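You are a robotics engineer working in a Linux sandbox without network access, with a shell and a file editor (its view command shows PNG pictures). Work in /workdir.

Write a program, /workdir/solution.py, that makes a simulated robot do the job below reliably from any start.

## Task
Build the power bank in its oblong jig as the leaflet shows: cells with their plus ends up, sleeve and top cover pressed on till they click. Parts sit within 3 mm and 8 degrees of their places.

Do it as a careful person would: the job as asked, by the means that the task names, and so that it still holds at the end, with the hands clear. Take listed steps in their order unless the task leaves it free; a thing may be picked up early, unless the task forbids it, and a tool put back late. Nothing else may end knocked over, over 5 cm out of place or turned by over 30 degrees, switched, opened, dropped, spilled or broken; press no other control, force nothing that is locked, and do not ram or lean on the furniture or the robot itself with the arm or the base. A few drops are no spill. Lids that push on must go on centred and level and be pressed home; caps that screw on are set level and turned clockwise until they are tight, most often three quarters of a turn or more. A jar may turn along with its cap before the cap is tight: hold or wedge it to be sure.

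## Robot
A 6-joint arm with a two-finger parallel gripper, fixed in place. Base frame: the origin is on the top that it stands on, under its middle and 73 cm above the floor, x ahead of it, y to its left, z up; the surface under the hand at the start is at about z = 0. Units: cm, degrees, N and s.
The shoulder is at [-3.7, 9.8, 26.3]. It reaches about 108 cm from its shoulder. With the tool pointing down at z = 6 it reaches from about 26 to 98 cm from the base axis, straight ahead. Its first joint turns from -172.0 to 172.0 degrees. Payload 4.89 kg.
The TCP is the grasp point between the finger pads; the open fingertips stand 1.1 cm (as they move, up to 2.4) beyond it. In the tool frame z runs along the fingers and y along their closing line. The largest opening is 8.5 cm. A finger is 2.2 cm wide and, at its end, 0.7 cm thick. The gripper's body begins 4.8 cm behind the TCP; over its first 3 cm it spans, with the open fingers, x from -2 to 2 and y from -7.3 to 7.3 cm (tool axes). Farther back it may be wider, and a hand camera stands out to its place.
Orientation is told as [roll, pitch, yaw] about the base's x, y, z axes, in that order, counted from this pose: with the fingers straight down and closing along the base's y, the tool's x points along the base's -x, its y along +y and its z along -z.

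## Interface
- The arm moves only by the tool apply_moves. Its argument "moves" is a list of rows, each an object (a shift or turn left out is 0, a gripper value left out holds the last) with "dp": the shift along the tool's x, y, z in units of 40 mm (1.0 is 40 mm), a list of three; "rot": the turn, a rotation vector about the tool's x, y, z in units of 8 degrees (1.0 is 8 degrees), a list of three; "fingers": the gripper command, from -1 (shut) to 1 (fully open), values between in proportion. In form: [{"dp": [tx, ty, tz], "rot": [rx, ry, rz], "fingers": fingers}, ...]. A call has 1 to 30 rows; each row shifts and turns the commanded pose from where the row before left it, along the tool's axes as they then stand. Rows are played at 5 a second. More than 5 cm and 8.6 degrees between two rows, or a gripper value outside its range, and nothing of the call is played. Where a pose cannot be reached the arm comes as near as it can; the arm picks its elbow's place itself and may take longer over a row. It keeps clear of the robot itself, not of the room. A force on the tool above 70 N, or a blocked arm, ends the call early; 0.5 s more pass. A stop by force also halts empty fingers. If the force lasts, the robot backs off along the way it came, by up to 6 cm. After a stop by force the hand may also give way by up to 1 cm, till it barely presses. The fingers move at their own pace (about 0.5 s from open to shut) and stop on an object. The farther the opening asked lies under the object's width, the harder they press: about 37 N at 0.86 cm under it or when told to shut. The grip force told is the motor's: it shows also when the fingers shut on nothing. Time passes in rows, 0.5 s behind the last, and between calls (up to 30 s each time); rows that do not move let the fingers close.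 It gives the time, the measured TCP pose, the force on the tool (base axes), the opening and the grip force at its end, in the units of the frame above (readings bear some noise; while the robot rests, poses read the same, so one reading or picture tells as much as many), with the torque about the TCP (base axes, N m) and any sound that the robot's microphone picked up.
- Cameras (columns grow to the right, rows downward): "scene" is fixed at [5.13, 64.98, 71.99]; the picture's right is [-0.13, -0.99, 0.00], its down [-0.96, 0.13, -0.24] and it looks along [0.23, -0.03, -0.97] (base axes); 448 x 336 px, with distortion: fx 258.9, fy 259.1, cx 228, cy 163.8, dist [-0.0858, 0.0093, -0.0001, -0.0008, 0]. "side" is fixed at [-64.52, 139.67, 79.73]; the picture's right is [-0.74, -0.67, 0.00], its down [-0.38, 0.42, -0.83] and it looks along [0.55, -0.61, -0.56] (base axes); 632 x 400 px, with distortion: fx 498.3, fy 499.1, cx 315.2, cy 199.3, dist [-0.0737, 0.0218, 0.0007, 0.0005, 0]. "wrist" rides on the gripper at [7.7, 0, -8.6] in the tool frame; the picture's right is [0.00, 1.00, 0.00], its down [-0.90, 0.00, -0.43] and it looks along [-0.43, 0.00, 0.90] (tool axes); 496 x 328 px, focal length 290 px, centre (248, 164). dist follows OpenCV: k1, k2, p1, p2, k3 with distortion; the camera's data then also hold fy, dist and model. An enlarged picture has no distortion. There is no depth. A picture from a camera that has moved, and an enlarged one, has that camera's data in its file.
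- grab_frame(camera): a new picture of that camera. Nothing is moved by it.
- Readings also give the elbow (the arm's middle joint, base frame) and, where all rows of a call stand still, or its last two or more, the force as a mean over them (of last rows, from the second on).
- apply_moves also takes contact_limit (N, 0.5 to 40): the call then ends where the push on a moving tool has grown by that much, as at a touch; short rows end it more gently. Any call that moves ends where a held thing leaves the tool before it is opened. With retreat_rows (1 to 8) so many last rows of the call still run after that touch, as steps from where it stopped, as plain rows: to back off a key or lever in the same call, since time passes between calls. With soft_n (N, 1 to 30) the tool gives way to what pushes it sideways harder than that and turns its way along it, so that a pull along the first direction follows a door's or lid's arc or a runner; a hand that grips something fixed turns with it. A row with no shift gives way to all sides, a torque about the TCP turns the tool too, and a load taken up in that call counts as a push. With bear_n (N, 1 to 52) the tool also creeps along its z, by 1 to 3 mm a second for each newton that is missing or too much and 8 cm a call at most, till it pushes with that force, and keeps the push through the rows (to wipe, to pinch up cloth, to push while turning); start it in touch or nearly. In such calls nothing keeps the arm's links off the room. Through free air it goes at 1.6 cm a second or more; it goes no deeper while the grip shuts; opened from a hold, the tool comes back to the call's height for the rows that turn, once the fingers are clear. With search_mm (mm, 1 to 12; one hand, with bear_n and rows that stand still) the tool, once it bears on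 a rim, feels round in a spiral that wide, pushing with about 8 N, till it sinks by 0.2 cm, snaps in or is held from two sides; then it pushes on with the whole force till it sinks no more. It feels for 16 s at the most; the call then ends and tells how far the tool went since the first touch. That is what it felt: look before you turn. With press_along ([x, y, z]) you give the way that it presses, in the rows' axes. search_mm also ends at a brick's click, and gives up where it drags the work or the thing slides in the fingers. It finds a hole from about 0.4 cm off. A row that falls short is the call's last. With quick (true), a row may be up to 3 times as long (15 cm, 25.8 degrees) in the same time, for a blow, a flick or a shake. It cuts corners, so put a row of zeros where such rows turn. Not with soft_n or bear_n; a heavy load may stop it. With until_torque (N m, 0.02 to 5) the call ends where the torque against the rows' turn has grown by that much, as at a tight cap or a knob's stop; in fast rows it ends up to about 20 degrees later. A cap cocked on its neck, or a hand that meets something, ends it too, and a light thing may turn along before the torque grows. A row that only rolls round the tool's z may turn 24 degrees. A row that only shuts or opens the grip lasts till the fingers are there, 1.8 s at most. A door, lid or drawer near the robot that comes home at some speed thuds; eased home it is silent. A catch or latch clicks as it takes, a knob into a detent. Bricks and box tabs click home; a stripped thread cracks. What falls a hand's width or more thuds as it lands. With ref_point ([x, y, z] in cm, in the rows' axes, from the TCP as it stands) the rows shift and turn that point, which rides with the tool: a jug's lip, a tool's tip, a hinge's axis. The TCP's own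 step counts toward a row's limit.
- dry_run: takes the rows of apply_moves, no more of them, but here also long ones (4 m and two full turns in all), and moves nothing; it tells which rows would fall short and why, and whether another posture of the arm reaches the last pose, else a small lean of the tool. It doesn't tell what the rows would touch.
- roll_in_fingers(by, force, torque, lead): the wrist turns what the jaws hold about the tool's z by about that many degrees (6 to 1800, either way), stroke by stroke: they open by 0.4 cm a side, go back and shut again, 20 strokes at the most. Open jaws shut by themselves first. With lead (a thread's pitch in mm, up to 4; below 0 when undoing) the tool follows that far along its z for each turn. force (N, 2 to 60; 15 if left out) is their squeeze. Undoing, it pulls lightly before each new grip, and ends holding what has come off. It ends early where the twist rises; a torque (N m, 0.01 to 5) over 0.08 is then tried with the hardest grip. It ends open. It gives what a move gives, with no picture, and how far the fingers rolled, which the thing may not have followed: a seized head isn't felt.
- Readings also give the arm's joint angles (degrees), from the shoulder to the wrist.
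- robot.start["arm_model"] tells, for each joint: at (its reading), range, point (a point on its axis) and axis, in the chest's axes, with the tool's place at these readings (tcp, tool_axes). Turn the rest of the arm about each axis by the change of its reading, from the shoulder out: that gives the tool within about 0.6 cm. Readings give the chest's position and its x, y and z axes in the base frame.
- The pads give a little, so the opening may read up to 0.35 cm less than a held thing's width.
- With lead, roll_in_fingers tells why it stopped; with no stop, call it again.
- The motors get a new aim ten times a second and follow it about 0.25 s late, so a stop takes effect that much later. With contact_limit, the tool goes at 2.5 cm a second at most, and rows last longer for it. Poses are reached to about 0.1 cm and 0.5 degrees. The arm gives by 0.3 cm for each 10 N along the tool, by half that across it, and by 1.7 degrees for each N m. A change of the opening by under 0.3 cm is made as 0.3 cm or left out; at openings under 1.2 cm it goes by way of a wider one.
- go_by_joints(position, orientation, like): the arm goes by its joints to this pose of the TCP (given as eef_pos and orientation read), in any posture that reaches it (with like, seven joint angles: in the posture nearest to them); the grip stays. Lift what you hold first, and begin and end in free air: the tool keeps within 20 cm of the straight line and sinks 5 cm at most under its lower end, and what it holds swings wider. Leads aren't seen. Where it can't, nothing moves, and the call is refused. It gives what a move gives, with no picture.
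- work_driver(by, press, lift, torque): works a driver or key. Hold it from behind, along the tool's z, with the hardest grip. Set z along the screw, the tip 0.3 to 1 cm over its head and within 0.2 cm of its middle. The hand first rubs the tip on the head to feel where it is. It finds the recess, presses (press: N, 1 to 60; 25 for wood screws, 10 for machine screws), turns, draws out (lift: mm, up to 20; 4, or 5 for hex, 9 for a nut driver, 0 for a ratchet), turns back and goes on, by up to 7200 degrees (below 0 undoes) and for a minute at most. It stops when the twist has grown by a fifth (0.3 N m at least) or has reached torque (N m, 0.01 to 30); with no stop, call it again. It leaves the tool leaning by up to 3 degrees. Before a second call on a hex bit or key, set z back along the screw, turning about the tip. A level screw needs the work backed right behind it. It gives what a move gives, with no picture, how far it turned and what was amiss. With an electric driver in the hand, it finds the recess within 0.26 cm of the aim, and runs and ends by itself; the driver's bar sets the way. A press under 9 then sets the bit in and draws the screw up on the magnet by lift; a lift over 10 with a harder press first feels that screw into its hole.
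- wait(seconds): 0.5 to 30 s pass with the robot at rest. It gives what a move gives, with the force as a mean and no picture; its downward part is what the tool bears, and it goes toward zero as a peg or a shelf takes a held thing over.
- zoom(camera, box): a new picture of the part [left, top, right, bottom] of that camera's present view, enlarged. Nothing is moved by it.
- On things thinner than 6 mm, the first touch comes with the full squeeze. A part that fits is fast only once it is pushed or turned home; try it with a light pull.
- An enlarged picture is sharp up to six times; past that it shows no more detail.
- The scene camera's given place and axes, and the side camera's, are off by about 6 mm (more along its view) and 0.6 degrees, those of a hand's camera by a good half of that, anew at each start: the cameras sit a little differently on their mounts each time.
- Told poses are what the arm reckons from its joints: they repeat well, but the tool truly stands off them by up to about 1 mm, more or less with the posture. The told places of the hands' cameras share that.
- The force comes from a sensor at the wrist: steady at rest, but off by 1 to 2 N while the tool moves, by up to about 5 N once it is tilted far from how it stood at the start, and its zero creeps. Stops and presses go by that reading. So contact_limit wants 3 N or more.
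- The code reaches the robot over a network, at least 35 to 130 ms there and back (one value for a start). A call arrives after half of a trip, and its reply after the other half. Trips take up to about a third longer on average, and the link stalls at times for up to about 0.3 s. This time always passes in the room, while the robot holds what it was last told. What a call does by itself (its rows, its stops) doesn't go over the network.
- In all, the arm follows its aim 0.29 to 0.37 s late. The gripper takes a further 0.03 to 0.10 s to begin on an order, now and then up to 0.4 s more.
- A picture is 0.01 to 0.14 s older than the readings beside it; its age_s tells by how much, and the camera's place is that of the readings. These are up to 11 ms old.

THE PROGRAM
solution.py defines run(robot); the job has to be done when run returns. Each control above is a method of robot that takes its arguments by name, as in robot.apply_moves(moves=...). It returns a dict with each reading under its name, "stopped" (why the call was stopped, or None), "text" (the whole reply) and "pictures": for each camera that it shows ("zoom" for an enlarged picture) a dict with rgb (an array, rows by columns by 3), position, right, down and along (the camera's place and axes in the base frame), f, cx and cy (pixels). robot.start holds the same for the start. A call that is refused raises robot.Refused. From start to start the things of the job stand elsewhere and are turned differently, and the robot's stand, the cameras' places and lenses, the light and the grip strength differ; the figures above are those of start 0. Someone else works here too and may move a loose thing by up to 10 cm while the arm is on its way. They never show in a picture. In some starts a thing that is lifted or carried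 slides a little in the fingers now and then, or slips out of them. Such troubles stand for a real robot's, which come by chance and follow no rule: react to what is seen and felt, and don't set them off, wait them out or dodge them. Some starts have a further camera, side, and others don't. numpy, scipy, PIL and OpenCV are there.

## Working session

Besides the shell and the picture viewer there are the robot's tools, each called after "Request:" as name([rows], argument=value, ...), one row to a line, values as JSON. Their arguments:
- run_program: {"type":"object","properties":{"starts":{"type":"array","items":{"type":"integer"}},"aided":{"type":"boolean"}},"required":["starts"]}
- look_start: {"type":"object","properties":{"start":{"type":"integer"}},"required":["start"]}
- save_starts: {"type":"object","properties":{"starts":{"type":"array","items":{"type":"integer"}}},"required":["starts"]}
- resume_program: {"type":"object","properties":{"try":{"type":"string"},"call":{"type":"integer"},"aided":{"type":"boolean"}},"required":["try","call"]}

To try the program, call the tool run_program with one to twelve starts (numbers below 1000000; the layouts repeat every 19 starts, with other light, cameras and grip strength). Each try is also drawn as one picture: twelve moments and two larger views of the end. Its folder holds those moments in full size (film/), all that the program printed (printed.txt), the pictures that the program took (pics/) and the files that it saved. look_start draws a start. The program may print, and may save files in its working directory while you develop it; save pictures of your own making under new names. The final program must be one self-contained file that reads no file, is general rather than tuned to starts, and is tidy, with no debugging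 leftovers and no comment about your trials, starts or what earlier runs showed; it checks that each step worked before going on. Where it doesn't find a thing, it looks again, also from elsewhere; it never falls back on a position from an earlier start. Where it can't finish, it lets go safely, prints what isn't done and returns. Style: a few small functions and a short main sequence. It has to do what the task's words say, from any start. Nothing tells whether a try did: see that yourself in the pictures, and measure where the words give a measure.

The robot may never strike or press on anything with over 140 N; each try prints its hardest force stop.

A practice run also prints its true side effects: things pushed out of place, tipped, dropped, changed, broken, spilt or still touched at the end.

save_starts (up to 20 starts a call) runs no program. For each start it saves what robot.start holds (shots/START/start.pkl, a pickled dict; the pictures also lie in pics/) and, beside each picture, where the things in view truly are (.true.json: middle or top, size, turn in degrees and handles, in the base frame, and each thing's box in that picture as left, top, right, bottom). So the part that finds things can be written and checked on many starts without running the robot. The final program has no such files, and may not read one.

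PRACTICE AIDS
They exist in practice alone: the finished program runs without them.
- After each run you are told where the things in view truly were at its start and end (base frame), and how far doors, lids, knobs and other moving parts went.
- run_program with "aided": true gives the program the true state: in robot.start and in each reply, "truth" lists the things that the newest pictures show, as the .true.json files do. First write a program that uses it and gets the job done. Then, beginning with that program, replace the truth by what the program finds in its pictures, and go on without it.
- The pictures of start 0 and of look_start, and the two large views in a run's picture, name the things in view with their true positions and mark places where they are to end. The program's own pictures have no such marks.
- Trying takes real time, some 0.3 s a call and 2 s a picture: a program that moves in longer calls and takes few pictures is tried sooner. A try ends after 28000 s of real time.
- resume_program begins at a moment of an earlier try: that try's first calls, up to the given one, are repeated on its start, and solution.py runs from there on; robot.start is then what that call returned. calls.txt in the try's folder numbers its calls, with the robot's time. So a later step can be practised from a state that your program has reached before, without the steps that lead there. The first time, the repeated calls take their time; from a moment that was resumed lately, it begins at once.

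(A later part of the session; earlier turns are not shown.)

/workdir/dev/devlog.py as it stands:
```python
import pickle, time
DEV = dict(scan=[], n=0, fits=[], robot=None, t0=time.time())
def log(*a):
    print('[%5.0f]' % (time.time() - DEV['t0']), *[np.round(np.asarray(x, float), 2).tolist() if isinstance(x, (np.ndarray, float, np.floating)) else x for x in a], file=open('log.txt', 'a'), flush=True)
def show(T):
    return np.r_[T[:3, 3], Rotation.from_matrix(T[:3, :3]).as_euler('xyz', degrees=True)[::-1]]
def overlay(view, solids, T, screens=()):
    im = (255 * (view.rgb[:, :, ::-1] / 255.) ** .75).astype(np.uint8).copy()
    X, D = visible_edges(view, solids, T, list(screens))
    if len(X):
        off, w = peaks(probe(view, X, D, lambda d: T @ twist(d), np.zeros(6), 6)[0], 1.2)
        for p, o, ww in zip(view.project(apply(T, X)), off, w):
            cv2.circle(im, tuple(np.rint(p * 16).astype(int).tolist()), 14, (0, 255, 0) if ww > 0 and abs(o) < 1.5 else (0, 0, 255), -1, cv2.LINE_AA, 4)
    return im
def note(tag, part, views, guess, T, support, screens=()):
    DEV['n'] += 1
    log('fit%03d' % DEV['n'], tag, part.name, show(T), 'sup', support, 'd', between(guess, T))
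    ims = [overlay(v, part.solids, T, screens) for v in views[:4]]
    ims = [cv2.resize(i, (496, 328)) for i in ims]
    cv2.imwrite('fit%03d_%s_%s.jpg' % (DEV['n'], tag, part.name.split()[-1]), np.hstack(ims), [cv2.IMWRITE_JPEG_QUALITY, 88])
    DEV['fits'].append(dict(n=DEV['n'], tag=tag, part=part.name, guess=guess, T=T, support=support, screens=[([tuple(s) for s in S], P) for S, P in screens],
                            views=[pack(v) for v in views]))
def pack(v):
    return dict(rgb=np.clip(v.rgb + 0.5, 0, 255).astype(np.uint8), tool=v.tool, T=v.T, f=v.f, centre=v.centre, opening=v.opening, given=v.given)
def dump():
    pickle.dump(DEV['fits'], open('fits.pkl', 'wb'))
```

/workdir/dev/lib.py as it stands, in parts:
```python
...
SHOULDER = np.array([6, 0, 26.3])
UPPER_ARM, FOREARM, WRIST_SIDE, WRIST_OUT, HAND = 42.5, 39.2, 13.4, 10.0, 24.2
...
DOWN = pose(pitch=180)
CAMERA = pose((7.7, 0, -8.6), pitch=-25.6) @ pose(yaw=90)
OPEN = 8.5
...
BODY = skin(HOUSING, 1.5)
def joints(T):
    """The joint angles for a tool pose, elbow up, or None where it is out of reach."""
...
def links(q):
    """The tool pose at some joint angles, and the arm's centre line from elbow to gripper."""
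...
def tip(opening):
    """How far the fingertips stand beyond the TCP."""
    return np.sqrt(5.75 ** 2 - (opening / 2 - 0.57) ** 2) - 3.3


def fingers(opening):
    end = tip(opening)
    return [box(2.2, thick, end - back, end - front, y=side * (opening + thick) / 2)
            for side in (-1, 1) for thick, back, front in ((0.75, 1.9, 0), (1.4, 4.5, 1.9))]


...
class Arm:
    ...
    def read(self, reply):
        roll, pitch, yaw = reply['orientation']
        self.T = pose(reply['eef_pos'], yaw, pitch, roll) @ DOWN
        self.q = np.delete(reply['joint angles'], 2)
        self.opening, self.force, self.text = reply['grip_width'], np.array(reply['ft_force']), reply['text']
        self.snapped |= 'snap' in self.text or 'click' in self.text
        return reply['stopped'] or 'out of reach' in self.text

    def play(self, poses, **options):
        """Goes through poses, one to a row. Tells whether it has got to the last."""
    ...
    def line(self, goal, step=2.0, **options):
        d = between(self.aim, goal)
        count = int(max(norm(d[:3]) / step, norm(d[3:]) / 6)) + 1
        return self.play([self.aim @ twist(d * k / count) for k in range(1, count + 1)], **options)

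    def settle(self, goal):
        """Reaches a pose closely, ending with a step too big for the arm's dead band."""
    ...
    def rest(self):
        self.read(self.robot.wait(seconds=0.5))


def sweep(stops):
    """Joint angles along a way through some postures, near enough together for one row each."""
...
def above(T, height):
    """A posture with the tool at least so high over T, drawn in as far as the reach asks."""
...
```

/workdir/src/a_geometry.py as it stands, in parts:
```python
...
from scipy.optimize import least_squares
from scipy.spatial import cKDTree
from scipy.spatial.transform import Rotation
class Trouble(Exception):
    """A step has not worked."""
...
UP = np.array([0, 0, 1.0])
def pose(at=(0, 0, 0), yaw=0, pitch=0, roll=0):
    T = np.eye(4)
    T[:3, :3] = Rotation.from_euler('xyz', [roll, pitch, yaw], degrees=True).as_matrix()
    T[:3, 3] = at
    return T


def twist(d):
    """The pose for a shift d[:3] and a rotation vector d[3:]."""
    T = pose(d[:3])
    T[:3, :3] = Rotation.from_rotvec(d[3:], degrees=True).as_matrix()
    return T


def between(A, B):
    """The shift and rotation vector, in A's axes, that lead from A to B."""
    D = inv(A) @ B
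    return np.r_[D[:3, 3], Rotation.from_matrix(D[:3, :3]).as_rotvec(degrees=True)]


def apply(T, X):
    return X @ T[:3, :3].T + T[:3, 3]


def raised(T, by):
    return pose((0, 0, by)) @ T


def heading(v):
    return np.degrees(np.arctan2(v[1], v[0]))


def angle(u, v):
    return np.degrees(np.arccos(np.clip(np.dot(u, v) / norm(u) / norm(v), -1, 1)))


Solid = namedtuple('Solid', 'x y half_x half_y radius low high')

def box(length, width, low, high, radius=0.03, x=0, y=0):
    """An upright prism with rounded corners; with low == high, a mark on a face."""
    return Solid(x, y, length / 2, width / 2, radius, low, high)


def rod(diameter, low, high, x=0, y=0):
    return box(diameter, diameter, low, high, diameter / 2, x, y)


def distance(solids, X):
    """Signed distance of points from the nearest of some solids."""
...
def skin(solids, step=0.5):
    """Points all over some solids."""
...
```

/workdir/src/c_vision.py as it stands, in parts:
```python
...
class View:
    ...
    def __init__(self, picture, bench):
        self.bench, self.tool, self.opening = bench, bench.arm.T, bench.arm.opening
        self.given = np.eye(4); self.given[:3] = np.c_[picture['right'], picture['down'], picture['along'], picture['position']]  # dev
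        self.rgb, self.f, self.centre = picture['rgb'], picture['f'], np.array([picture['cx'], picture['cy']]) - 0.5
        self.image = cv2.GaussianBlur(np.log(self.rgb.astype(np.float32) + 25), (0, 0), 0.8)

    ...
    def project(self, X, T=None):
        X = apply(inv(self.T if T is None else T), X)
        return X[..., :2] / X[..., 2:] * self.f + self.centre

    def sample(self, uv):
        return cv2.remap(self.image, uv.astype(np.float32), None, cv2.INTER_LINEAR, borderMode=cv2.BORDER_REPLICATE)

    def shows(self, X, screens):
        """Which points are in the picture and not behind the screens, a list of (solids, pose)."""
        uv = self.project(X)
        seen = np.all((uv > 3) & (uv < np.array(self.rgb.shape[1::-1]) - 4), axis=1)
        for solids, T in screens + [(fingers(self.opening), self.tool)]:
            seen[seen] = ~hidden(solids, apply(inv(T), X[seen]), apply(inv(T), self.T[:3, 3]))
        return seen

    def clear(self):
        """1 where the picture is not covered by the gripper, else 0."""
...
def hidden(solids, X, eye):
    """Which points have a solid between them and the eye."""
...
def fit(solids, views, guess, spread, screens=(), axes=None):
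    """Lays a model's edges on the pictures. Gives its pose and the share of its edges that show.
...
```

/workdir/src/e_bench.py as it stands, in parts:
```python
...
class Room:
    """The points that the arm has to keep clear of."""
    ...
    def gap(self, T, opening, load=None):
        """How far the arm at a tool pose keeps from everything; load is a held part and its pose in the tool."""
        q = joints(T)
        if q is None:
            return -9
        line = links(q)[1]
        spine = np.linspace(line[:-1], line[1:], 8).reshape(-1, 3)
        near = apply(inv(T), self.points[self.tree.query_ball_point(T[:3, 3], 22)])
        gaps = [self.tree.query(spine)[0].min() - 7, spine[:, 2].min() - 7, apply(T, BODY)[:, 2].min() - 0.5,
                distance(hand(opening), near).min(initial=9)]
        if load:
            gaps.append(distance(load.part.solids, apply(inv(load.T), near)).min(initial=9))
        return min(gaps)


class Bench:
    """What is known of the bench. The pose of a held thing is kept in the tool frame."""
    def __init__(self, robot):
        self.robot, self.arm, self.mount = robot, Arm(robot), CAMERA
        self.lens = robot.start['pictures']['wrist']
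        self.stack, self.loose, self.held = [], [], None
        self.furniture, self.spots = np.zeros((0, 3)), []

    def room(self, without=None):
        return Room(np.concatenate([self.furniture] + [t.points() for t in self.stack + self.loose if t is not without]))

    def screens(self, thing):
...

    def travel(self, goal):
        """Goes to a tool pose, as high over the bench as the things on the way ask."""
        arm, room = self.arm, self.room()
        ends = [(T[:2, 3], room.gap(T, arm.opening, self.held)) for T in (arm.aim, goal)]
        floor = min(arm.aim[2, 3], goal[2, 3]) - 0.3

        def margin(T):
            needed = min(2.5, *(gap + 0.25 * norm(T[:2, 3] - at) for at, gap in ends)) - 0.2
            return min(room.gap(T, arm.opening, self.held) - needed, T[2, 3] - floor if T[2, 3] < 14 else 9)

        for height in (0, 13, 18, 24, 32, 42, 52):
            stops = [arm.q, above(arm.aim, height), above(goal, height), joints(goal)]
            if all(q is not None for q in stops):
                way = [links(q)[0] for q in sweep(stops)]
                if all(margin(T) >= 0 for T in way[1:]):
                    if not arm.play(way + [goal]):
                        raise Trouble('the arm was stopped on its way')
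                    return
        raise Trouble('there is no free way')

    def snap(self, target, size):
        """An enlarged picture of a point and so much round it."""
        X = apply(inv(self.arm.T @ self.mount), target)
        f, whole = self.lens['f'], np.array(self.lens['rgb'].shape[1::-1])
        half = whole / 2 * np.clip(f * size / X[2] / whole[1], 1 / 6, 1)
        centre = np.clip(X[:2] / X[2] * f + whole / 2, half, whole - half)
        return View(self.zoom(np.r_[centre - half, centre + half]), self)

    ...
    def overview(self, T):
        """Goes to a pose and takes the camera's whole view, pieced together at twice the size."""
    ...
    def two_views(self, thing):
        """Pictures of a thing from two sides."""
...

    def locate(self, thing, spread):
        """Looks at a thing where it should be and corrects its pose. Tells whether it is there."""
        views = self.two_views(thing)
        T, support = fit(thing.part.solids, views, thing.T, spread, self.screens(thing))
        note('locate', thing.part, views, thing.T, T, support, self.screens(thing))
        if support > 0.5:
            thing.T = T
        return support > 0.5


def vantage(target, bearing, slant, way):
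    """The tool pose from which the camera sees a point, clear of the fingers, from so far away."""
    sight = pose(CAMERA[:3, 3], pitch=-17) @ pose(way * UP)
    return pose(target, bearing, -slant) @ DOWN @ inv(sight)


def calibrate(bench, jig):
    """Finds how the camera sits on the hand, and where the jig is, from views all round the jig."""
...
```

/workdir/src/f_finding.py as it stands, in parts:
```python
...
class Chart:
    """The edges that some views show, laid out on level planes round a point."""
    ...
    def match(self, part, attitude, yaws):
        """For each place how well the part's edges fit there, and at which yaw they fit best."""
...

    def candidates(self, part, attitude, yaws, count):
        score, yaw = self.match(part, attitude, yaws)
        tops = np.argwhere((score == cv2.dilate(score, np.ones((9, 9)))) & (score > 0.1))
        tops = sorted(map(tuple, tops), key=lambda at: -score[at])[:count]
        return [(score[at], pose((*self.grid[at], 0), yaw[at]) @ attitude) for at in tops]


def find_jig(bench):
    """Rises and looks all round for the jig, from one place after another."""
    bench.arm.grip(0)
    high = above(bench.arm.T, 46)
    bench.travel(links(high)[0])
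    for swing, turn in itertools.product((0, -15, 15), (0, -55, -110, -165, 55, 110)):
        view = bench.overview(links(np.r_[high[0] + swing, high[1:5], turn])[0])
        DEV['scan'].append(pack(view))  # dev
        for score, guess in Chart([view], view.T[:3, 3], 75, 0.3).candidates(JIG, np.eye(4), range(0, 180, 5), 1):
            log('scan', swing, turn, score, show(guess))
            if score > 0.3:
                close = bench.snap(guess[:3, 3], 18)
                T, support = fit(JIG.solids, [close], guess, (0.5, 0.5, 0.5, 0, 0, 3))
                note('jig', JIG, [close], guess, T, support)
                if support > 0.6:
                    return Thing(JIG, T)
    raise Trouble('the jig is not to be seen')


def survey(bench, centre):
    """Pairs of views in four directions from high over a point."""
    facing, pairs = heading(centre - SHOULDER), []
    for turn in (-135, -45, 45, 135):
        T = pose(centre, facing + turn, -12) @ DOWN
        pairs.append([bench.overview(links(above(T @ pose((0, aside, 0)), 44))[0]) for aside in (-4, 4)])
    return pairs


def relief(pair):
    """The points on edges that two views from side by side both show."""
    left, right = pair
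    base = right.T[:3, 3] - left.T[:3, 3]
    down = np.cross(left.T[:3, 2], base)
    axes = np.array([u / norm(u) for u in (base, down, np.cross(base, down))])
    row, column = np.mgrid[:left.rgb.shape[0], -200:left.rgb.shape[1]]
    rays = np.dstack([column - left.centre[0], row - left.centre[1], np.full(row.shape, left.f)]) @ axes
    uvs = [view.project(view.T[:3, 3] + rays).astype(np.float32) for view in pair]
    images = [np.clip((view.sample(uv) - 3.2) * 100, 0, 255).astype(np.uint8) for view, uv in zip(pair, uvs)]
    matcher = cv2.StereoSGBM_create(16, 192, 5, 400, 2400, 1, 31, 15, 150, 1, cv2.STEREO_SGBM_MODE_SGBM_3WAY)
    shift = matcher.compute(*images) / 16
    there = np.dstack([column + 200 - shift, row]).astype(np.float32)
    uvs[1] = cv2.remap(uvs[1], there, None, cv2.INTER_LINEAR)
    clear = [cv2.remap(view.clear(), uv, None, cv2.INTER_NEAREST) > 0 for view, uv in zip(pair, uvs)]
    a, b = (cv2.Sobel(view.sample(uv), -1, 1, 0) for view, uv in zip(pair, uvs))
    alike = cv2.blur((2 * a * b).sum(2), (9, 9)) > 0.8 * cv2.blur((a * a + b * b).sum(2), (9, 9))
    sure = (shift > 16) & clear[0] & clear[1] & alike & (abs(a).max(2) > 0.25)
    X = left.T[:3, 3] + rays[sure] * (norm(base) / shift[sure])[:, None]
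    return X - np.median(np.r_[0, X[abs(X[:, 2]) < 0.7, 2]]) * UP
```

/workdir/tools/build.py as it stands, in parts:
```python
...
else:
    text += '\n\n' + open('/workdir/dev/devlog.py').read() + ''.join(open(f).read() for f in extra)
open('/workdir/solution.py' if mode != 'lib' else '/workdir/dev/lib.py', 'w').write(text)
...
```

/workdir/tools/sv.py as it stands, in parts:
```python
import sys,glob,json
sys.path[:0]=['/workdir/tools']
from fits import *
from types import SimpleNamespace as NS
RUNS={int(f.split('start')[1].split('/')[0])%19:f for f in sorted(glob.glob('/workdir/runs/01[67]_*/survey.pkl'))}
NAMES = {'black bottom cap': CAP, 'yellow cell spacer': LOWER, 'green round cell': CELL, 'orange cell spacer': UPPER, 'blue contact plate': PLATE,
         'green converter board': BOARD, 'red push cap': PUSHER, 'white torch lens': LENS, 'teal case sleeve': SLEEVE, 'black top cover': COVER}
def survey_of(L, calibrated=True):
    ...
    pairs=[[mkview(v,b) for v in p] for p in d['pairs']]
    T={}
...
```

View /workdir/tmp/a.png

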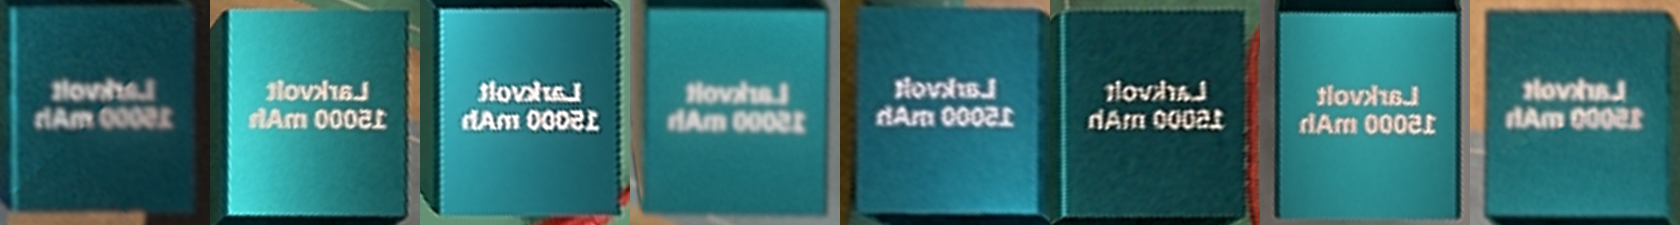

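```bash
cd /workdir && cat > src/b_parts.py <<'E'
# ------------------------------------------------------------------ the parts

# A tint is log(red / green), log(blue / green) and log(brightness).
# A grip tells the yaws of the closing line, the width across it and the height of the fingertips.
Part = namedtuple('Part', 'name tint solids grips')
Grip = namedtuple('Grip', 'yaws width height')

SOCKETS = [(x, y) for x in (0, -2.115, 2.115) for y in (-1.057, 1.057)]
PINS = [(1.2, -1.3), (-1.2, 1.3)]
STEM = 2.1
ACROSS, ALONG, ANY_WAY = (0, 180), (90, 270), tuple(range(0, 360, 15))

JIG = Part('jig', (0, 0, 5.3), [box(12, 9.6, 0, 1, 0.6), box(8.6, 6.5, 1, 1.5, 0.3), box(7.95, 5.85, 1.5, 1.5)]
           + [rod(0.66, 1, 1.1, x, y) for x in (-5.1, 5.1) for y in (-3.9, 3.9)], [])
CAP = Part('bottom cap', (0, 0, 4.3),
           [box(7.5, 5.4, 0, 1.2, 0.3), box(7.06, 4.96, 1.2, 1.8, 0.1), box(6.8, 4.68, 1.8, 1.8)],
           [Grip(ACROSS, 5.4, 0.62), Grip(ALONG, 7.5, 0.62)])
LOWER = Part('yellow spacer', (0.2, -1, 4.6),
             [box(6.6, 4.5, 0, 2.2)] + [rod(2.05, 2.2, 2.2, *at) for at in SOCKETS],
             [Grip(ACROSS, 4.5, 1.6), Grip(ALONG, 6.6, 1.6)])
CELL = Part('cell', (-0.05, -0.1, 5.3),
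            [rod(1.82, 0, 6.3), rod(1.48, 6.4, 6.4), rod(0.7, 6.48, 6.48)], [Grip(ANY_WAY, 1.82, 5.4)])
UPPER = Part('orange spacer', (0.48, -0.54, 5),
             [box(6.6, 4.5, 0, 1.33)] + [rod(0.5, 1.33, 2.55, *at) for at in PINS]
             + [rod(0.7, 1.33, 1.33, *at) for at in SOCKETS], [Grip(ACROSS, 4.5, 0.25), Grip(ALONG, 6.6, 0.25)])
PLATE = Part('contact plate', (-0.17, 0.35, 4.85),
             [box(6.2, 4.1, 0, 0.4, 0.2)] + [rod(0.54, 0.4, 0.4, *at) for at in PINS]
             + [box(5.62, 0.5, 0.4, 0.4, y=y) for y in (-0.6, 0.6)], [Grip(ACROSS, 4.1, 0.1), Grip(ALONG, 6.2, 0.1)])
BOARD = Part('board', (-0.17, -0.2, 4.6),
             [box(6.2, 4.1, 0, 0.16, 0.2), box(1.36, 0.66, 0.16, 2.15), box(0.87, 0.87, 0.16, 0.46, x=STEM),
              rod(0.9, 0.16, 0.46, -STEM), rod(0.5, 0.46, 1.2, STEM), rod(0.5, 0.46, 1.2, -STEM)]
             + [rod(0.54, 0.16, 0.16, *at) for at in PINS], [Grip(ACROSS, 0.66, 1.2), Grip(ALONG, 1.36, 1.25)])
LENS = Part('lens', (0, 0, 5.45), [rod(1.3, 0, 1.55), rod(0.78, 1.8, 1.8)], [Grip(ANY_WAY, 1.3, 0.7)])
PUSHER = Part('push cap', (0.72, -0.08, 4.8), [rod(1.3, 0, 1.85), rod(1.06, 1.97, 1.97)], [Grip(ANY_WAY, 1.3, 0.8)])
SLEEVE = Part('sleeve', (-0.85, 0.03, 4.7),
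              [box(7.5, 5.4, 0, 8.2, 0.3), box(7.2, 5.1, 0, 0, 0.1), box(7.2, 5.1, 8.2, 8.2, 0.1)],
              [Grip(ACROSS, 5.4, 5.2), Grip(ALONG, 7.5, 5.2), Grip(ALONG, 7.5, 7), Grip(ALONG, 7.5, 1.2)])
COVER = Part('top cover', (0, 0, 4.45),
             [box(7.5, 5.4, 0.5, 1.1, 0.3), box(7, 4.92, 0, 0.5, 0.1), box(1.5, 0.78, 1.1, 1.1),
              rod(1.4, 1.1, 1.1, STEM), rod(1.4, 1.1, 1.1, -STEM)], [Grip(ACROSS, 5.4, 0.58), Grip(ALONG, 7.5, 0.58)])

# Where a part's outline looks the same turned over: that turn, and points that are redder the right way round.
TELLTALES = {BOARD.name: (pose(yaw=180), [(STEM + x, y, 1.2) for x in (-0.1, 0.1) for y in (-0.1, 0.1)]),
             SLEEVE.name: (pose(8.2 * UP, pitch=180), list(itertools.product(
                 (-2.6, -2.4, -2.2, 2.2, 2.4, 2.6), (-2.7, 2.7), (3.45, 3.6, 3.75, 3.9))))}

# The leaflet: each part is lined up with an earlier one and sits at a height over the bench, in one of some yaws.
# Seen from the front of the bench, x runs to the right.
Step = namedtuple('Step', 'part base x y z yaws')
LEAFLET = ([Step(CAP, JIG, 0, 0, 1.0, ACROSS), Step(LOWER, CAP, 0, 0, 1.4, ACROSS)]
           + [Step(CELL, LOWER, x, y, 1.57, ANY_WAY) for x, y in SOCKETS]
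           + [Step(UPPER, LOWER, 0, 0, 6.95, ACROSS), Step(PLATE, UPPER, 0, 0, 8.28, ACROSS),
              Step(BOARD, UPPER, 0, 0, 8.7, (0,)), Step(LENS, BOARD, -STEM, 0, 9.17, ANY_WAY),
              Step(PUSHER, BOARD, STEM, 0, 9.17, ANY_WAY), Step(SLEEVE, CAP, 0, 0, 2.2, ACROSS),
              Step(COVER, SLEEVE, 0, 0, 9.92, ACROSS)])
ROUND, CLICKING = (CELL, LENS, PUSHER), (SLEEVE, COVER)


class Thing:
    """A part and where it is."""

    def __init__(self, part, T):
        self.part, self.T, self.skin = part, T, skin(part.solids)
        self.centre, self.size = self.skin[:, 2].max() / 2 * UP, norm(np.ptp(self.skin, axis=0)) + 0.5

    def points(self):
        return apply(self.T, self.skin)

    def middle(self):
        return apply(self.T, self.centre)

    def resting(self, attitude):
        """The pose in which it rests in some attitude with its middle over the origin."""
        return pose(np.r_[-apply(attitude, self.centre)[:2], -apply(attitude, self.skin)[:, 2].min()]) @ attitude


E
python3 - <<'E'
p='/workdir/src/a_geometry.py'; s=open(p).read()
s=s.replace("from scipy.spatial import cKDTree","from scipy.spatial import ConvexHull, cKDTree")
s=s.replace('''Solid = namedtuple(''','''def squared(T):
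    """The attitude nearest to T's with one of its own axes upright."""
    axis = T[:3, np.argmax(abs(T[2, :3]))]
    turn = np.cross(axis * np.sign(axis[2]), UP)
    return twist(np.r_[0, 0, 0, turn / (norm(turn) + 1e-9) * angle(axis * axis[2], UP)]) @ pose(-T[:3, 3]) @ T


Solid = namedtuple(''')
open(p,'w').write(s)

p='/workdir/src/c_vision.py'; s=open(p).read()
s=s.replace('''        self.bench, self.tool, self.opening = bench, bench.arm.T, bench.arm.opening
''','''        self.bench, self.tool, self.opening = bench, bench.arm.T.copy(), bench.arm.opening
        self.tool[:3, :3] = np.c_[picture['right'], picture['down'], picture['along']] @ CAMERA[:3, :3].T
''')
s=s.replace('''    def shows(self''','''    def tints(self, X, screens):
        """The tints of those points that are to be seen."""
        X = X[self.shows(X, screens)]
        colours = self.sample(self.project(X)[None])[0] if len(X) else np.zeros((0, 3))
        return colours @ [[1, 0, 1 / 3], [-1, -1, 1 / 3], [0, 1, 1 / 3]]

    def shows(self''')
s+='''def right_way_round(thing, views):
    """Turns a thing's pose over where the views show that it lies the other way round."""
    if thing.part.name in TELLTALES:
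        turn, marks = TELLTALES[thing.part.name]
        reds = [np.concatenate([view.tints(apply(T, np.array(marks)), [(thing.part.solids, T)])[:, 0] for view in views])
                for T in (thing.T, thing.T @ turn)]
        log('  way round', [np.mean(r) if len(r) else None for r in reds])
        if min(map(len, reds)) and reds[1].mean() > reds[0].mean() + 0.05:
            thing.T = thing.T @ turn


'''
open(p,'w').write(s)

p='/workdir/src/f_finding.py'; s=open(p).read()
a=s.index('    def candidates'); b=s.index('def relief')
s=s[:a]+'''    def candidates(self, part, attitude, yaws, count):
        score, yaw = self.match(part, attitude, yaws)
        tops = np.argwhere((score == cv2.dilate(score, np.ones((9, 9)))) & (score > 0.15))
        tops = sorted(map(tuple, tops), key=lambda at: -score[at])[:count]
        return [(score[at], pose((*self.grid[at], 0), yaw[at]) @ attitude) for at in tops]


def likeness(thing, views):
    """How near the colour on top of a thing is to that of its part, from 0 to 1."""
    solids, middle = thing.part.solids, thing.middle()
    X = thing.skin[~hidden(solids, thing.skin + 0.05 * thing.T[2, :3], thing.centre + 1000 * thing.T[2, :3])]
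    X = apply(thing.T, X[distance(solids, X + 0.05 * thing.T[2, :3]) > 0.03])
    tints = [view.tints(middle + (X - middle) * [0.8, 0.8, 1], []) for view in views]
    tints = [np.median(t, axis=0) for t in tints if len(t) > 0.9 * len(X)]
    return np.exp(-norm((np.median(tints, axis=0) - thing.part.tint) / [0.5, 0.5, 0.9]) ** 2) if tints else 0


def find_jig(bench):
    """Rises and looks all round for the jig, from one place after another."""
    bench.arm.grip(0)
    high = above(bench.arm.T, 46)
    bench.travel(links(high)[0])
    for swing, turn in itertools.product((0, -12, 12), (0, -55, -110, -165, 55, 110)):
        view = bench.overview(links(np.r_[high[0] + swing, high[1:5], turn])[0])
        for score, guess in Chart([view], view.T[:3, 3], 75, 0.3).candidates(JIG, np.eye(4), range(0, 180, 5), 2):
            log('scan', swing, turn, score, show(guess))
            if score > 0.3:
                close = bench.snap(guess[:3, 3], 18)
                T, support = fit(JIG.solids, [close], guess, (0.5, 0.5, 0.5, 0, 0, 3))
                note('jig', JIG, [close], guess, T, support)
                if support > 0.65:
                    return Thing(JIG, T)
    raise Trouble('the jig is not to be seen')


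def survey(bench, aside=0):
    """Pairs of views in all directions from high over the jig or beside it: steep ones, and flat ones between."""
    centre = apply(bench.stack[0].T, np.array([aside, 0, 0]))
    facing, pairs = heading(centre - SHOULDER), []
    bench.arm.grip(0)
    for turn, lean in zip(range(-135, 136, 45), itertools.cycle((9, 35))):
        T = pose(centre + 68 * UP, facing + turn, -lean) @ DOWN @ pose(HAND * UP)
        pairs.append([bench.overview(links(above(T @ pose((0, y, 0)), 0))[0]) for y in (-4, 4)])
    DEV['surveys'].append([[pack(v) for v in pair] for pair in pairs])  # dev
    return pairs


'''+s[b:]
s+='''def map_furniture(bench, pairs):
    """Notes what stands on the bench beside the known things, as columns of points."""
    X = np.concatenate([relief(pair) for pair in pairs])
    X = X[(X[:, 2] > 0.65) & (norm(X[:, :2] - bench.stack[0].T[:2, 3], axis=1) < 70)]
    X = X[(X[:, 2] < 14) | (norm(X[:, :2] - SHOULDER[:2], axis=1) > 28)]
    cubes, counts = np.unique(np.rint(X / [0.6, 0.6, 0.4]), axis=0, return_counts=True)
    X = cubes[counts > 2] * [0.6, 0.6, 0.4]
    X = X[cKDTree(X).query_ball_point(X, 1.2 + X[:, 2] / 6, return_length=True) > 3 + X[:, 2]]
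    for thing in bench.stack + bench.loose:
        X = X[distance(thing.part.solids, apply(inv(thing.T), X)) > 1.3]
    X = np.r_[X, bench.furniture[bench.furniture[:, 2] > 13]]
    X = X[np.argsort(-X[:, 2])]
    X = X[np.unique(X[:, :2], axis=0, return_index=True)[1]]
    bench.furniture = np.concatenate([X[X[:, 2] > down] - down * UP for down in np.arange(0, 60, 1.5)])


def attitudes(part):
    """The ways in which a part may lie, each with the yaws that look different."""
    thing = Thing(part, np.eye(4))
    yield np.eye(4), [0] if part in ROUND else range(0, 180, 5)
    if part is PLATE:
        yield pose(UP), range(0, 180, 5)
    if part is SLEEVE:
        yield thing.resting(pose(roll=90)), range(0, 180, 5)


def take_stock(bench, pairs):
    """Finds the parts that are not yet built in, and the furniture."""
    views = [view for pair in pairs[::2] for view in pair]
    chart, found = Chart(views, bench.stack[0].T[:3, 3], 52, 0.2), []
    wanted = [step.part for step in LEAFLET[len(bench.stack) - 1:]]
    for part in {part.name: part for part in wanted}.values():
        for attitude, yaws in attitudes(part):
            for score, T in chart.candidates(part, attitude, yaws, 12):
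                thing = Thing(part, T)
                doubts = sum(t.part is part and norm(t.middle() - thing.middle()) < 1.5 for t in bench.doubted)
                found.append((score * likeness(thing, views) * 0.7 ** doubts, thing))
    bench.loose = []
    for score, thing in sorted(found, key=lambda entry: -entry[0]):
        apart = all(norm((thing.middle() - t.middle())[:2]) > 1.5 for t in bench.stack + bench.loose)
        DEV['stock'].append((score, thing.part.name, thing.T, apart, thing.part in wanted))  # dev
        if score > 0.2 and thing.part in wanted and apart:
            wanted.remove(thing.part)
            bench.loose.append(thing)
            log('  found', thing.part.name, score, show(thing.T))
    for thing in bench.loose:
        refine(bench, thing, views, (0.3, 0.3, 0.3, 5, 5, 3))
    map_furniture(bench, pairs)


def get_to_know(bench):
    """Finds the jig, the parts and the free places between them."""
    jig = find_jig(bench)
    bench.stack.append(jig)
    pairs = survey(bench)
    map_furniture(bench, pairs)
    calibrate(bench, jig)
    take_stock(bench, pairs)
    tall = apply(inv(jig.T), bench.furniture[bench.furniture[:, 2] > 14])
    if not len(tall):
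        raise Trouble('the leaflet is not to be seen')
    if np.median(tall[:, 1]) < 0:
        jig.T = jig.T @ pose(yaw=180)
    corners = np.concatenate([jig.points()] + [thing.middle()[None] for thing in bench.loose])
    sides = ConvexHull(corners[:, :2]).equations
    grid = apply(jig.T, np.mgrid[-40:41:2, -24:25:2, 0:1].reshape(3, -1).T) * [1, 1, 0]
    bench.spots = [at for at in grid if (sides @ [*at[:2], 1]).max() < -1 and 40 < norm((at - SHOULDER)[:2]) < 85]


'''
open(p,'w').write(s)

p='/workdir/src/e_bench.py'; s=open(p).read()
s=s.replace('''        near = apply(inv(T), self.points[self.tree.query_ball_point(T[:3, 3], 22)])
''','''        near = apply(inv(T), self.points[self.tree.query_ball_point(apply(T, -3 * UP), 18)])
''')
s=s.replace("self.furniture, self.spots = np.zeros((0, 3)), []","self.furniture, self.spots, self.doubted, self.botched = np.zeros((0, 3)), [], [], []")
s=s.replace('''    def room(self, without=None):
        return Room(np.concatenate([self.furniture] + [t.points() for t in self.stack + self.loose if t is not without]))
''','''    def room(self, without=None, over=0):
        """All things but one, and the furniture that is over some height."""
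        things = [t.points() for t in self.stack + self.loose if t is not without]
        return Room(np.concatenate([self.furniture[self.furniture[:, 2] > over]] + things))
''')
a=s.index('    def travel'); b=s.index('    def snap')
s=s[:a]+'''    def travel(self, goal):
        """Goes to a tool pose, as high over the bench as the things on the way ask."""
        arm, room = self.arm, self.room()
        ends = [(T[:2, 3], room.gap(T, arm.opening, self.held)) for T in (arm.T, goal)]
        hanging = np.r_[skin(fingers(arm.opening)), self.held.points() if self.held else BODY]

        def free(T):
            needed = min(2.5, *(gap + 0.25 * norm(T[:2, 3] - at) for at, gap in ends)) - 0.2
            floor = min(8, *(apply(end, hanging)[:, 2].min() + norm((T - end)[:2, 3]) for end in (arm.T, goal)))
            return apply(T, hanging)[:, 2].min() > floor - 0.5 and room.gap(T, arm.opening, self.held) > needed

        for height in (0, 11, 14, 18, 24, 32, 42, 52):
            stops = [arm.q, above(arm.T, height), above(goal, height), joints(goal)]
            if all(q is not None for q in stops):
                way = [links(q)[0] for q in sweep(stops)]
                if all(map(free, way[1:])):
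                    if not arm.play(way + [goal]):
                        raise Trouble('the arm was stopped on its way')
                    return
        raise Trouble('there is no free way')

'''+s[b:]
a=s.index('    def locate'); b=s.index('def vantage')
s=s[:a]+'''    def locate(self, thing):
        """Looks at a thing from close by and corrects its pose. Tells whether it is there."""
        views = self.two_views(thing)
        seen = refine(self, thing, views, (0.2, 0.2, 0.2, 2, 2, 2))
        if seen:
            right_way_round(thing, views)
        return seen


def refine(bench, thing, views, spread):
    """Fits a thing to some views; it counts as lying level unless they show otherwise. Tells whether it is seen."""
    solids, screens, axes = thing.part.solids, bench.screens(thing), pose(thing.middle())
    T, support = fit(solids, views, thing.T, spread, screens, axes)
    level = pose(apply(T, thing.centre)) @ squared(T) @ pose(-thing.centre)
    if norm(between(level, T)[3:]) < 25 / thing.size:
        T, support = fit(solids, views, level, (0.05, 0.05, 0.05, 0, 0, 0.5), screens, axes)
    note('refine', thing.part, views, thing.T, T, support, screens)
    if support > 0.55:
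        thing.T = T
    return support > 0.55


'''+s[b:]
open(p,'w').write(s)

p='/workdir/dev/devlog.py'; s=open(p).read()
s=s.replace("DEV = dict(scan=[],","DEV = dict(surveys=[], stock=[],")
s=s.replace("views=[pack(v) for v in views]))","views=[pack(v) for v in views if v.rgb.shape[1] < 600]))")
s=s.replace("    ims = [overlay(v, part.solids","    if views[0].rgb.shape[1] > 600: return\n    ims = [overlay(v, part.solids")
s=s.replace("    pickle.dump(DEV['fits'], open('fits.pkl', 'wb'))","    pickle.dump(DEV['fits'], open('fits.pkl', 'wb'))\n    pickle.dump(DEV['surveys'], open('surveys.pkl', 'wb'))")
open(p,'w').write(s)
E
cat > src/g_handling.py <<'E'
# ------------------------------------------------------------------ handling

Grasp = namedtuple('Grasp', 'width T cost')
LEEWAY = 0.9
LEANS = range(-60, 61, 10)


def grasps(thing, leans):
    """Ways to grip a thing as it lies, with the tool's pose in the thing's own frame."""
    floor = thing.points()[:, 2].min() + 0.08
    for rank, grip in enumerate(thing.part.grips):
        for yaw, over, lean in itertools.product(grip.yaws, (0, 90, 180, 270), leans):
            frame = pose(grip.height * UP, yaw, over)
            if over % 180:
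                frame = pose(max(grip.height, 1.45) * UP, yaw, over) @ pose(-0.3 * UP)
            if (thing.T @ frame)[2, 2] > 0.93:
                slack = (thing.T @ frame)[2, 3] - floor
                aside = np.sign(lean) * np.clip(1.1 - slack / (abs(np.sin(np.radians(lean))) + 1e-6), 0, 1.1)
                T = frame @ pose(pitch=lean) @ DOWN @ pose((aside, 0, -tip(grip.width)))
                yield Grasp(grip.width, T, 0.5 * rank + abs(lean) / 20 + 4 * abs((thing.T @ frame)[2, 1]))


def ease(room, T, width):
    """The cost of bringing the open hand to a pose along its fingers; infinite where it is not free."""
    gap = 1.5
    for back in (0, 2, 4.5):
        gap = min(gap, room.gap(T @ pose(-back * UP), min(OPEN, width + LEEWAY)))
        if gap < 0.04:
            return np.inf
    return abs(joints(T)[5]) / 400 - gap


def plan(bench, thing, goals, leans, over):
    """The easiest grasp that can take a thing to one of some poses, with that pose, or None."""
    room, picks = bench.room(thing, over), []
    for grasp in grasps(thing, leans):
        T = thing.T @ grasp.T
        botches = sum(norm(between(T, tried) / [1, 1, 1, 15, 15, 15]) < 1 for tried in bench.botched)
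        picks.append((grasp.cost + 2 * botches + ease(room, T, grasp.width), grasp))
    best, least = None, np.inf
    for cost, grasp in sorted(picks, key=lambda entry: entry[0]):
        for extra, goal in goals:
            if cost + extra - 1.3 < least:
                total = cost + extra + ease(room, goal @ grasp.T, grasp.width)
                if total < least:
                    best, least = (grasp, goal), total
    return best


def pick(bench, thing, grasp):
    """Grips a thing, after a last look at it, and lifts it."""
    arm = bench.arm
    log('pick', thing.part.name, show(thing.T @ grasp.T @ DOWN), grasp.width)
    arm.grip(grasp.width + LEEWAY)
    bench.travel(thing.T @ grasp.T @ pose(-4.5 * UP))
    arm.settle(thing.T @ grasp.T @ pose(-3.5 * UP))
    view = bench.snap(thing.middle(), thing.size)
    T, support = fit(thing.part.solids, [view], thing.T, (0.1, 0.1, 0, 0, 0, 1), bench.screens(thing), pose(thing.middle()))
    note('pre', thing.part, [view], thing.T, T, support, bench.screens(thing))
    if support < 0.5 or norm(between(thing.T, T)[:3]) > 0.3:
        raise Trouble(f'the {thing.part.name} is no longer where it was')
    bench.botched.append(thing.T @ grasp.T)
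    if not arm.line(thing.T @ grasp.T, contact_limit=6):
        raise Trouble(f'the fingers met something on their way to the {thing.part.name}')
    arm.grip(0)
    log('  grip', arm.opening, grasp.width, arm.force)
    if abs(arm.opening - grasp.width) > 0.3:
        raise Trouble(f'the {thing.part.name} is not between the fingers')
    bench.botched.pop()
    bench.loose.remove(thing)
    bench.held, thing.T = thing, inv(arm.T) @ thing.T
    if not arm.line(raised(arm.aim, 2)):
        raise Trouble(f'the {thing.part.name} did not come up')


def check_hold(bench):
    """Sees how the held thing sits in the fingers. Tells how far it has slid."""
    arm, thing = bench.arm, bench.held
    arm.rest()
    view, guess = bench.snap(apply(arm.T, thing.middle()), thing.size + 1), arm.T @ thing.T
    fits = [fit(thing.part.solids, [view], guess, spread, axes=arm.T)
            for spread in ((0.1, 0.05, 0.1, 0.5, 1.5, 0.5), (0.25, 0.05, 0.3, 0.5, 5, 0.5), (0.5, 0.05, 0.6, 0.5, 12, 1))]
    T, support = fits[np.argmax([support - 0.04 * k for k, (_, support) in enumerate(fits)])]
    note('hand', thing.part, [view], guess, T, support)
    log('  in hand', between(arm.T, T @ inv(thing.T)), [s for _, s in fits], arm.opening)
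    if support < 0.5:
        raise Trouble(f'the {thing.part.name} has slid in the fingers')
    thing.T = inv(arm.T) @ T


def let_go(bench):
    """Opens the hand and draws it back."""
    arm, thing = bench.arm, bench.held
    arm.grip(arm.opening + LEEWAY)
    if thing:
        thing.T, bench.held = arm.T @ thing.T, None
        bench.loose.append(thing)
    back = arm.aim @ pose(-4.5 * UP)
    for _ in range(3):
        if arm.line(back):
            break


def lower(bench, goal, height, force):
    """Brings the held thing over a pose and lowers it until it touches. Tells how far short it has stopped."""
    arm, thing = bench.arm, bench.held
    bench.travel(raised(goal, height + 1.5) @ inv(thing.T))
    check_hold(bench)
    arm.settle(raised(goal, height) @ inv(thing.T))
    arm.line(raised(goal, -0.5 if force else 0) @ inv(thing.T), step=0.3, contact_limit=force or 6)
    log('  PUT', thing.part.name, between(goal, arm.T @ thing.T), arm.force, arm.snapped)
    return (arm.T @ thing.T)[2, 3] - goal[2, 3]


def press(bench):
    """Pushes the held thing down until it clicks."""
    arm = bench.arm
    arm.rest()
    start = arm.force[2]
    for _ in range(25):
        if arm.snapped or arm.force[2] - start > 40 or not arm.play([raised(arm.aim, -0.15)]):
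            break
        log('  press', (arm.T @ bench.held.T)[2, 3], arm.force, arm.snapped)
    arm.line(raised(arm.aim, arm.T[2, 3] - arm.aim[2, 3]))
    return arm.snapped


def free_places(bench, thing, attitude):
    """Poses on the free spots of the bench for a thing in some attitude, each with a cost."""
    tree, T = bench.room(thing).tree, thing.resting(attitude)
    radius, spots = norm(apply(T, thing.skin)[:, :2], axis=1).max(), []
    for at in bench.spots:
        gap = tree.query(at + UP)[0] - radius
        if gap > 0.8 and norm((at - bench.stack[0].middle())[:2]) > 13:
            spots.append((norm(at - thing.middle()) / 50 - min(gap, 8) / 4, at))
    spots.sort(key=lambda spot: spot[0])
    return [(cost, pose(at, yaw) @ T) for cost, at in spots[:24:2] for yaw in range(0, 360, 30)]


def rearrange(bench, thing, over):
    """Moves a thing to a free spot, upright if that can be done in one go. Tells whether there is a way."""
    for attitude in (np.eye(4), squared(thing.T)):
        found = plan(bench, thing, free_places(bench, thing, attitude), LEANS, over)
        if found:
            log('rearrange', thing.part.name, show(found[1]), show(found[1] @ found[0].T @ DOWN))
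            pick(bench, thing, found[0])
            lower(bench, found[1], 1, 4)
            let_go(bench)
            return True
    return False


E
cat > src/h_main.py <<'E'
# ------------------------------------------------------------------ the job

def seat(bench, step):
    """The pose in which a step's part is to end."""
    jig, base = bench.stack[0], next(thing for thing in bench.stack if thing.part is step.base)
    yaw = heading(base.T[:3, 0]) + 180 * (base.T[:3, 0] @ jig.T[:3, 0] < 0)
    return pose((*base.T[:2, 3], jig.T[2, 3] + step.z), yaw) @ pose((step.x, step.y, 0))


def seats(bench, step):
    """Poses in which the part may be let go, with their costs. Between its neighbours a cell slides home by itself."""
    drops = (0, 1.25) if step.part is CELL else (0,)
    return [(drop, raised(seat(bench, step), drop) @ pose(yaw=yaw)) for drop in drops for yaw in step.yaws]


def fetch(bench, step):
    """Takes up a step's part, first moving it or its neighbours if need be. Gives the pose to bring it to."""
    goals = seats(bench, step)
    for _ in range(5):
        things = [thing for thing in bench.loose if thing.part is step.part]
        if not things:
            raise Trouble(f'the {step.part.name} is not to be seen')
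        things.sort(key=lambda thing: norm(thing.middle() - bench.stack[0].middle()))
        thing = next((thing for thing in things if plan(bench, thing, goals, (0,), 0)), things[0])
        if not bench.locate(thing):
            bench.doubted.append(thing)
            raise Trouble(f'the {step.part.name} is no longer where it was')
        for over in (0, 2):
            found = plan(bench, thing, goals, (0,), over)
            if found:
                pick(bench, thing, found[0])
                return found[1]
            if rearrange(bench, thing, over):
                break
        else:
            raise Trouble(f'the {step.part.name} cannot be gripped')
    raise Trouble(f'the {step.part.name} cannot be brought to its place')


def put_in(bench, step, goal):
    """Lowers the held part into its place, presses it on if it has to click, and lets go."""
    arm, dropping = bench.arm, goal[2, 3] > seat(bench, step)[2, 3] + 0.5
    height = max(thing.points()[:, 2].max() for thing in bench.stack) + 0.5 - goal[2, 3]
    for _ in range(3):
        arm.snapped = False
        short = lower(bench, goal, height, 0 if dropping else 4 if step.part in ROUND else 6)
        if (short < 0.4 and press(bench)) if step.part in CLICKING else short < 0.3:
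            return let_go(bench)
        arm.line(raised(arm.aim, height + 1.5 - short), step=1)
    raise Trouble(f'the {step.part.name} does not go in')


def check_seat(bench, step):
    """Looks whether the part that was let go sits in its place, and counts it to the stack."""
    thing, place = bench.loose[-1], seat(bench, step)
    thing.T = raised(thing.T, place[2, 3] - thing.T[2, 3])
    seen = bench.locate(thing)
    miss = min((between(place @ pose(yaw=yaw), thing.T) for yaw in step.yaws), key=norm)
    log('PLACED', step.part.name, seen, miss, show(inv(bench.stack[0].T) @ thing.T))
    if not seen or norm(miss[:3]) > 0.3 or norm(miss[3:5]) > 6 or abs(miss[5]) > 8:
        raise Trouble(f'the {step.part.name} does not sit in its place')
    bench.stack.append(bench.loose.pop())


def free_hand(bench):
    """Puts down what the hand holds."""
    thing = bench.held
    if thing and bench.arm.opening > 0.3:
        attitude = squared(bench.arm.T @ thing.T)
        room = bench.room()
        goal = min(free_places(bench, thing, attitude), key=lambda o: o[0] + ease(room, o[1] @ inv(thing.T), bench.arm.opening))[1]
        lower(bench, goal, 1, 4)
    let_go(bench)


def install(bench, step):
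    """Builds in one part; after any trouble it looks over the whole bench again."""
    for aside in (0, 12, -12, 0, 18, -18, None):
        try:
            put_in(bench, step, fetch(bench, step))
            return check_seat(bench, step)
        except Trouble as trouble:
            log('TROUBLE', trouble)
            free_hand(bench)
            if aside is None:
                raise
            take_stock(bench, survey(bench, aside))


def run(robot):
    bench = Bench(robot)
    try:
        get_to_know(bench)
        for step in LEAFLET:
            install(bench, step)
        bench.travel(links(above(bench.arm.T, 35))[0])
        print('The power bank is built.')
    except (Trouble, robot.Refused) as trouble:
        missing = [step.part.name for step in LEAFLET[max(0, len(bench.stack) - 1):]]
        print(f'Stopped because {trouble}. Not built in: {", ".join(missing)}.')
    finally:  # dev
        dump()
E
python3 tools/build.py lib
python3 - <<'E'
p='/workdir/tools/sv.py'; s=open(p).read()
s=s.replace("    T={}\n","""    vs=[(v,w) for p,q in zip(pairs,d['pairs']) for v,w in zip(p,q)]
    off=np.eye(4); off[:3,:3]=Rotation.from_matrix([v.tool[:3,:3].T@w['tool'][:3,:3] for v,w in vs]).mean().as_matrix(); b.mount=off@b.mount
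    T={}
""")
open(p,'w').write(s)
E
cat > tmp/t10.py <<'E'
import sys,time,os; sys.path[:0]=['/workdir/tools']
from sv import *
cv2.setNumThreads(1); os.chdir('/workdir/tmp')
for L in map(int,sys.argv[1:]):
    pairs,J,tr=survey_of(L); t0=time.time(); lib.DEV['stock'].clear()
    b=Bench.__new__(Bench); b.stack=[Thing(JIG,J)]; b.loose=[]; b.furniture=np.zeros((0,3)); b.doubted=[]; b.botched=[]; b.held=None
    pp=[p for q in pairs for p in (q,q)]
    old=lib.map_furniture; lib.map_furniture=lambda b,p: old(b,p[::2])
    take_stock(b,pp); lib.map_furniture=old
    S=lib.DEV['stock']; good=[s for s in S if s[3] and s[4]]; extra=[s for s in S if s[3] and not s[4]]
    err=[(round(min(norm(t.middle()-u['centre']) for u in tr if NAMES.get(u['name']) is t.part),2),t.part.name,round(norm(between(squared(t.T),t.T)[3:]))) for t in b.loose]
    print(L,len(b.loose),'weakest',round(good[:15][-1][0],2),good[:15][-1][1],'best false',round(extra[0][0],2),extra[0][1],[e for e in err if e[0]>.22 or e[2]],len(b.furniture),round(time.time()-t0),flush=True)
    pickle.dump(dict(J=J,loose=[(t.part.name,t.T) for t in b.loose],furniture=b.furniture,truth=tr),open(f'/workdir/tmp/stock{L}.pkl','wb'))
E
(python3 tmp/t10.py 0 1 2 3 4 5 6 7 8 9 &  python3 tmp/t10.py 10 11 12 13 14 15 16 17 18; wait) | sed 's/np.float64//g'
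```

```text
lib 1094 lines
0 15 weakest 0.5 orange spacer best false 0.42 lens [((0.3), 'cell', 0), ((0.3), 'bottom cap', 4), ((0.45), 'cell', 0), ((0.25), 'cell', 0), ((0.29), 'contact plate', 0), ((0.3), 'cell', 0), ((0.3), 'cell', 0), ((0.43), 'yellow spacer', 0), ((0.29), 'cell', 0), ((0.32), 'lens', 0), ((0.4), 'push cap', 0), ((0.47), 'orange spacer', 0)] 11474 36
10 15 weakest 0.42 yellow spacer best false 0.52 sleeve [((0.23), 'cell', 0)] 17359 39
1 15 weakest 0.51 cell best false 0.59 sleeve [((0.28), 'cell', 0), ((0.25), 'cell', 0), ((0.28), 'top cover', 0), ((0.28), 'cell', 0), ((0.26), 'bottom cap', 5), ((0.25), 'cell', 0), ((0.29), 'orange spacer', 0)] 13131 35
11 15 weakest 0.46 orange spacer best false 0.46 lens [((0.26), 'bottom cap', 4), ((0.23), 'contact plate', 0), ((0.26), 'yellow spacer', 0)] 17544 32
12 15 weakest 0.35 board best false 0.51 sleeve [((0.33), 'cell', 0), ((0.26), 'contact plate', 0), ((0.23), 'cell', 0), ((0.19), 'top cover', 4), ((0.23), 'cell', 0), ((0.35), 'yellow spacer', 0), ((0.3), 'cell', 0), ((0.38), 'push cap', 0), ((43.78), 'lens', 12), ((0.24), 'orange spacer', 0), ((0.39), 'board', 0)] 15572 39
2 15 weakest 0.51 yellow spacer best false 0.48 lens [] 16074 40
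3 15 weakest 0.52 board best false 0.47 lens [((0.37), 'sleeve', 0), ((0.24), 'cell', 0), ((0.28), 'cell', 0)] 15463 39
13 15 weakest 0.46 cell best false 0.68 sleeve [((0.33), 'cell', 0), ((0.31), 'yellow spacer', 0), ((0.26), 'bottom cap', 0), ((0.26), 'cell', 0), ((0.31), 'board', 0), ((0.38), 'cell', 0), ((0.24), 'cell', 0), ((0.48), 'orange spacer', 0), ((0.24), 'cell', 0)] 17514 41
4 15 weakest 0.38 board best false 0.51 lens [((0.18), 'board', 10)] 16566 37
14 15 weakest 0.49 orange spacer best false 0.47 lens [((0.24), 'cell', 0), ((0.23), 'bottom cap', 0), ((0.28), 'contact plate', 3), ((0.42), 'yellow spacer', 0), ((0.28), 'orange spacer', 0)] 16313 36
15 15 weakest 0.52 lens best false 0.6 sleeve [((0.24), 'cell', 0)] 15034 36
5 15 weakest 0.43 board best false 0.43 lens [((0.29), 'bottom cap', 0), ((0.32), 'cell', 0), ((0.32), 'cell', 0), ((0.14), 'push cap', 10), ((0.25), 'cell', 0), ((0.25), 'yellow spacer', 4), ((0.05), 'board', 14)] 15874 41
16 15 weakest 0.34 orange spacer best false 0.41 lens [((0.32), 'yellow spacer', 0), ((47.78), 'lens', 16)] 13860 34
6 15 weakest 0.46 board best false 0.49 lens [((0.27), 'bottom cap', 0), ((0.28), 'cell', 0), ((0.29), 'cell', 0), ((0.25), 'cell', 0), ((0.27), 'cell', 0), ((0.21), 'top cover', 4), ((0.26), 'orange spacer', 0)] 10548 40
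17 15 weakest 0.38 board best false 0.44 lens [((0.3), 'bottom cap', 0), ((0.31), 'cell', 0), ((0.27), 'contact plate', 0), ((0.27), 'yellow spacer', 0), ((0.27), 'orange spacer', 0), ((0.15), 'board', 10)] 16266 36
7 15 weakest 0.51 cell best false 0.63 sleeve [] 11643 36
18 15 weakest 0.51 orange spacer best false 0.45 lens [((0.29), 'yellow spacer', 0), ((0.27), 'cell', 0), ((0.27), 'orange spacer', 0)] 16681 31
8 15 weakest 0.41 board best false 0.49 lens [((0.25), 'sleeve', 0), ((0.23), 'cell', 0), ((0.3), 'cell', 0), ((0.23), 'lens', 0), ((0.15), 'board', 12)] 17312 26
9 15 weakest 0.28 board best false 0.48 lens [((0.65), 'board', 7)] 12091 22
```

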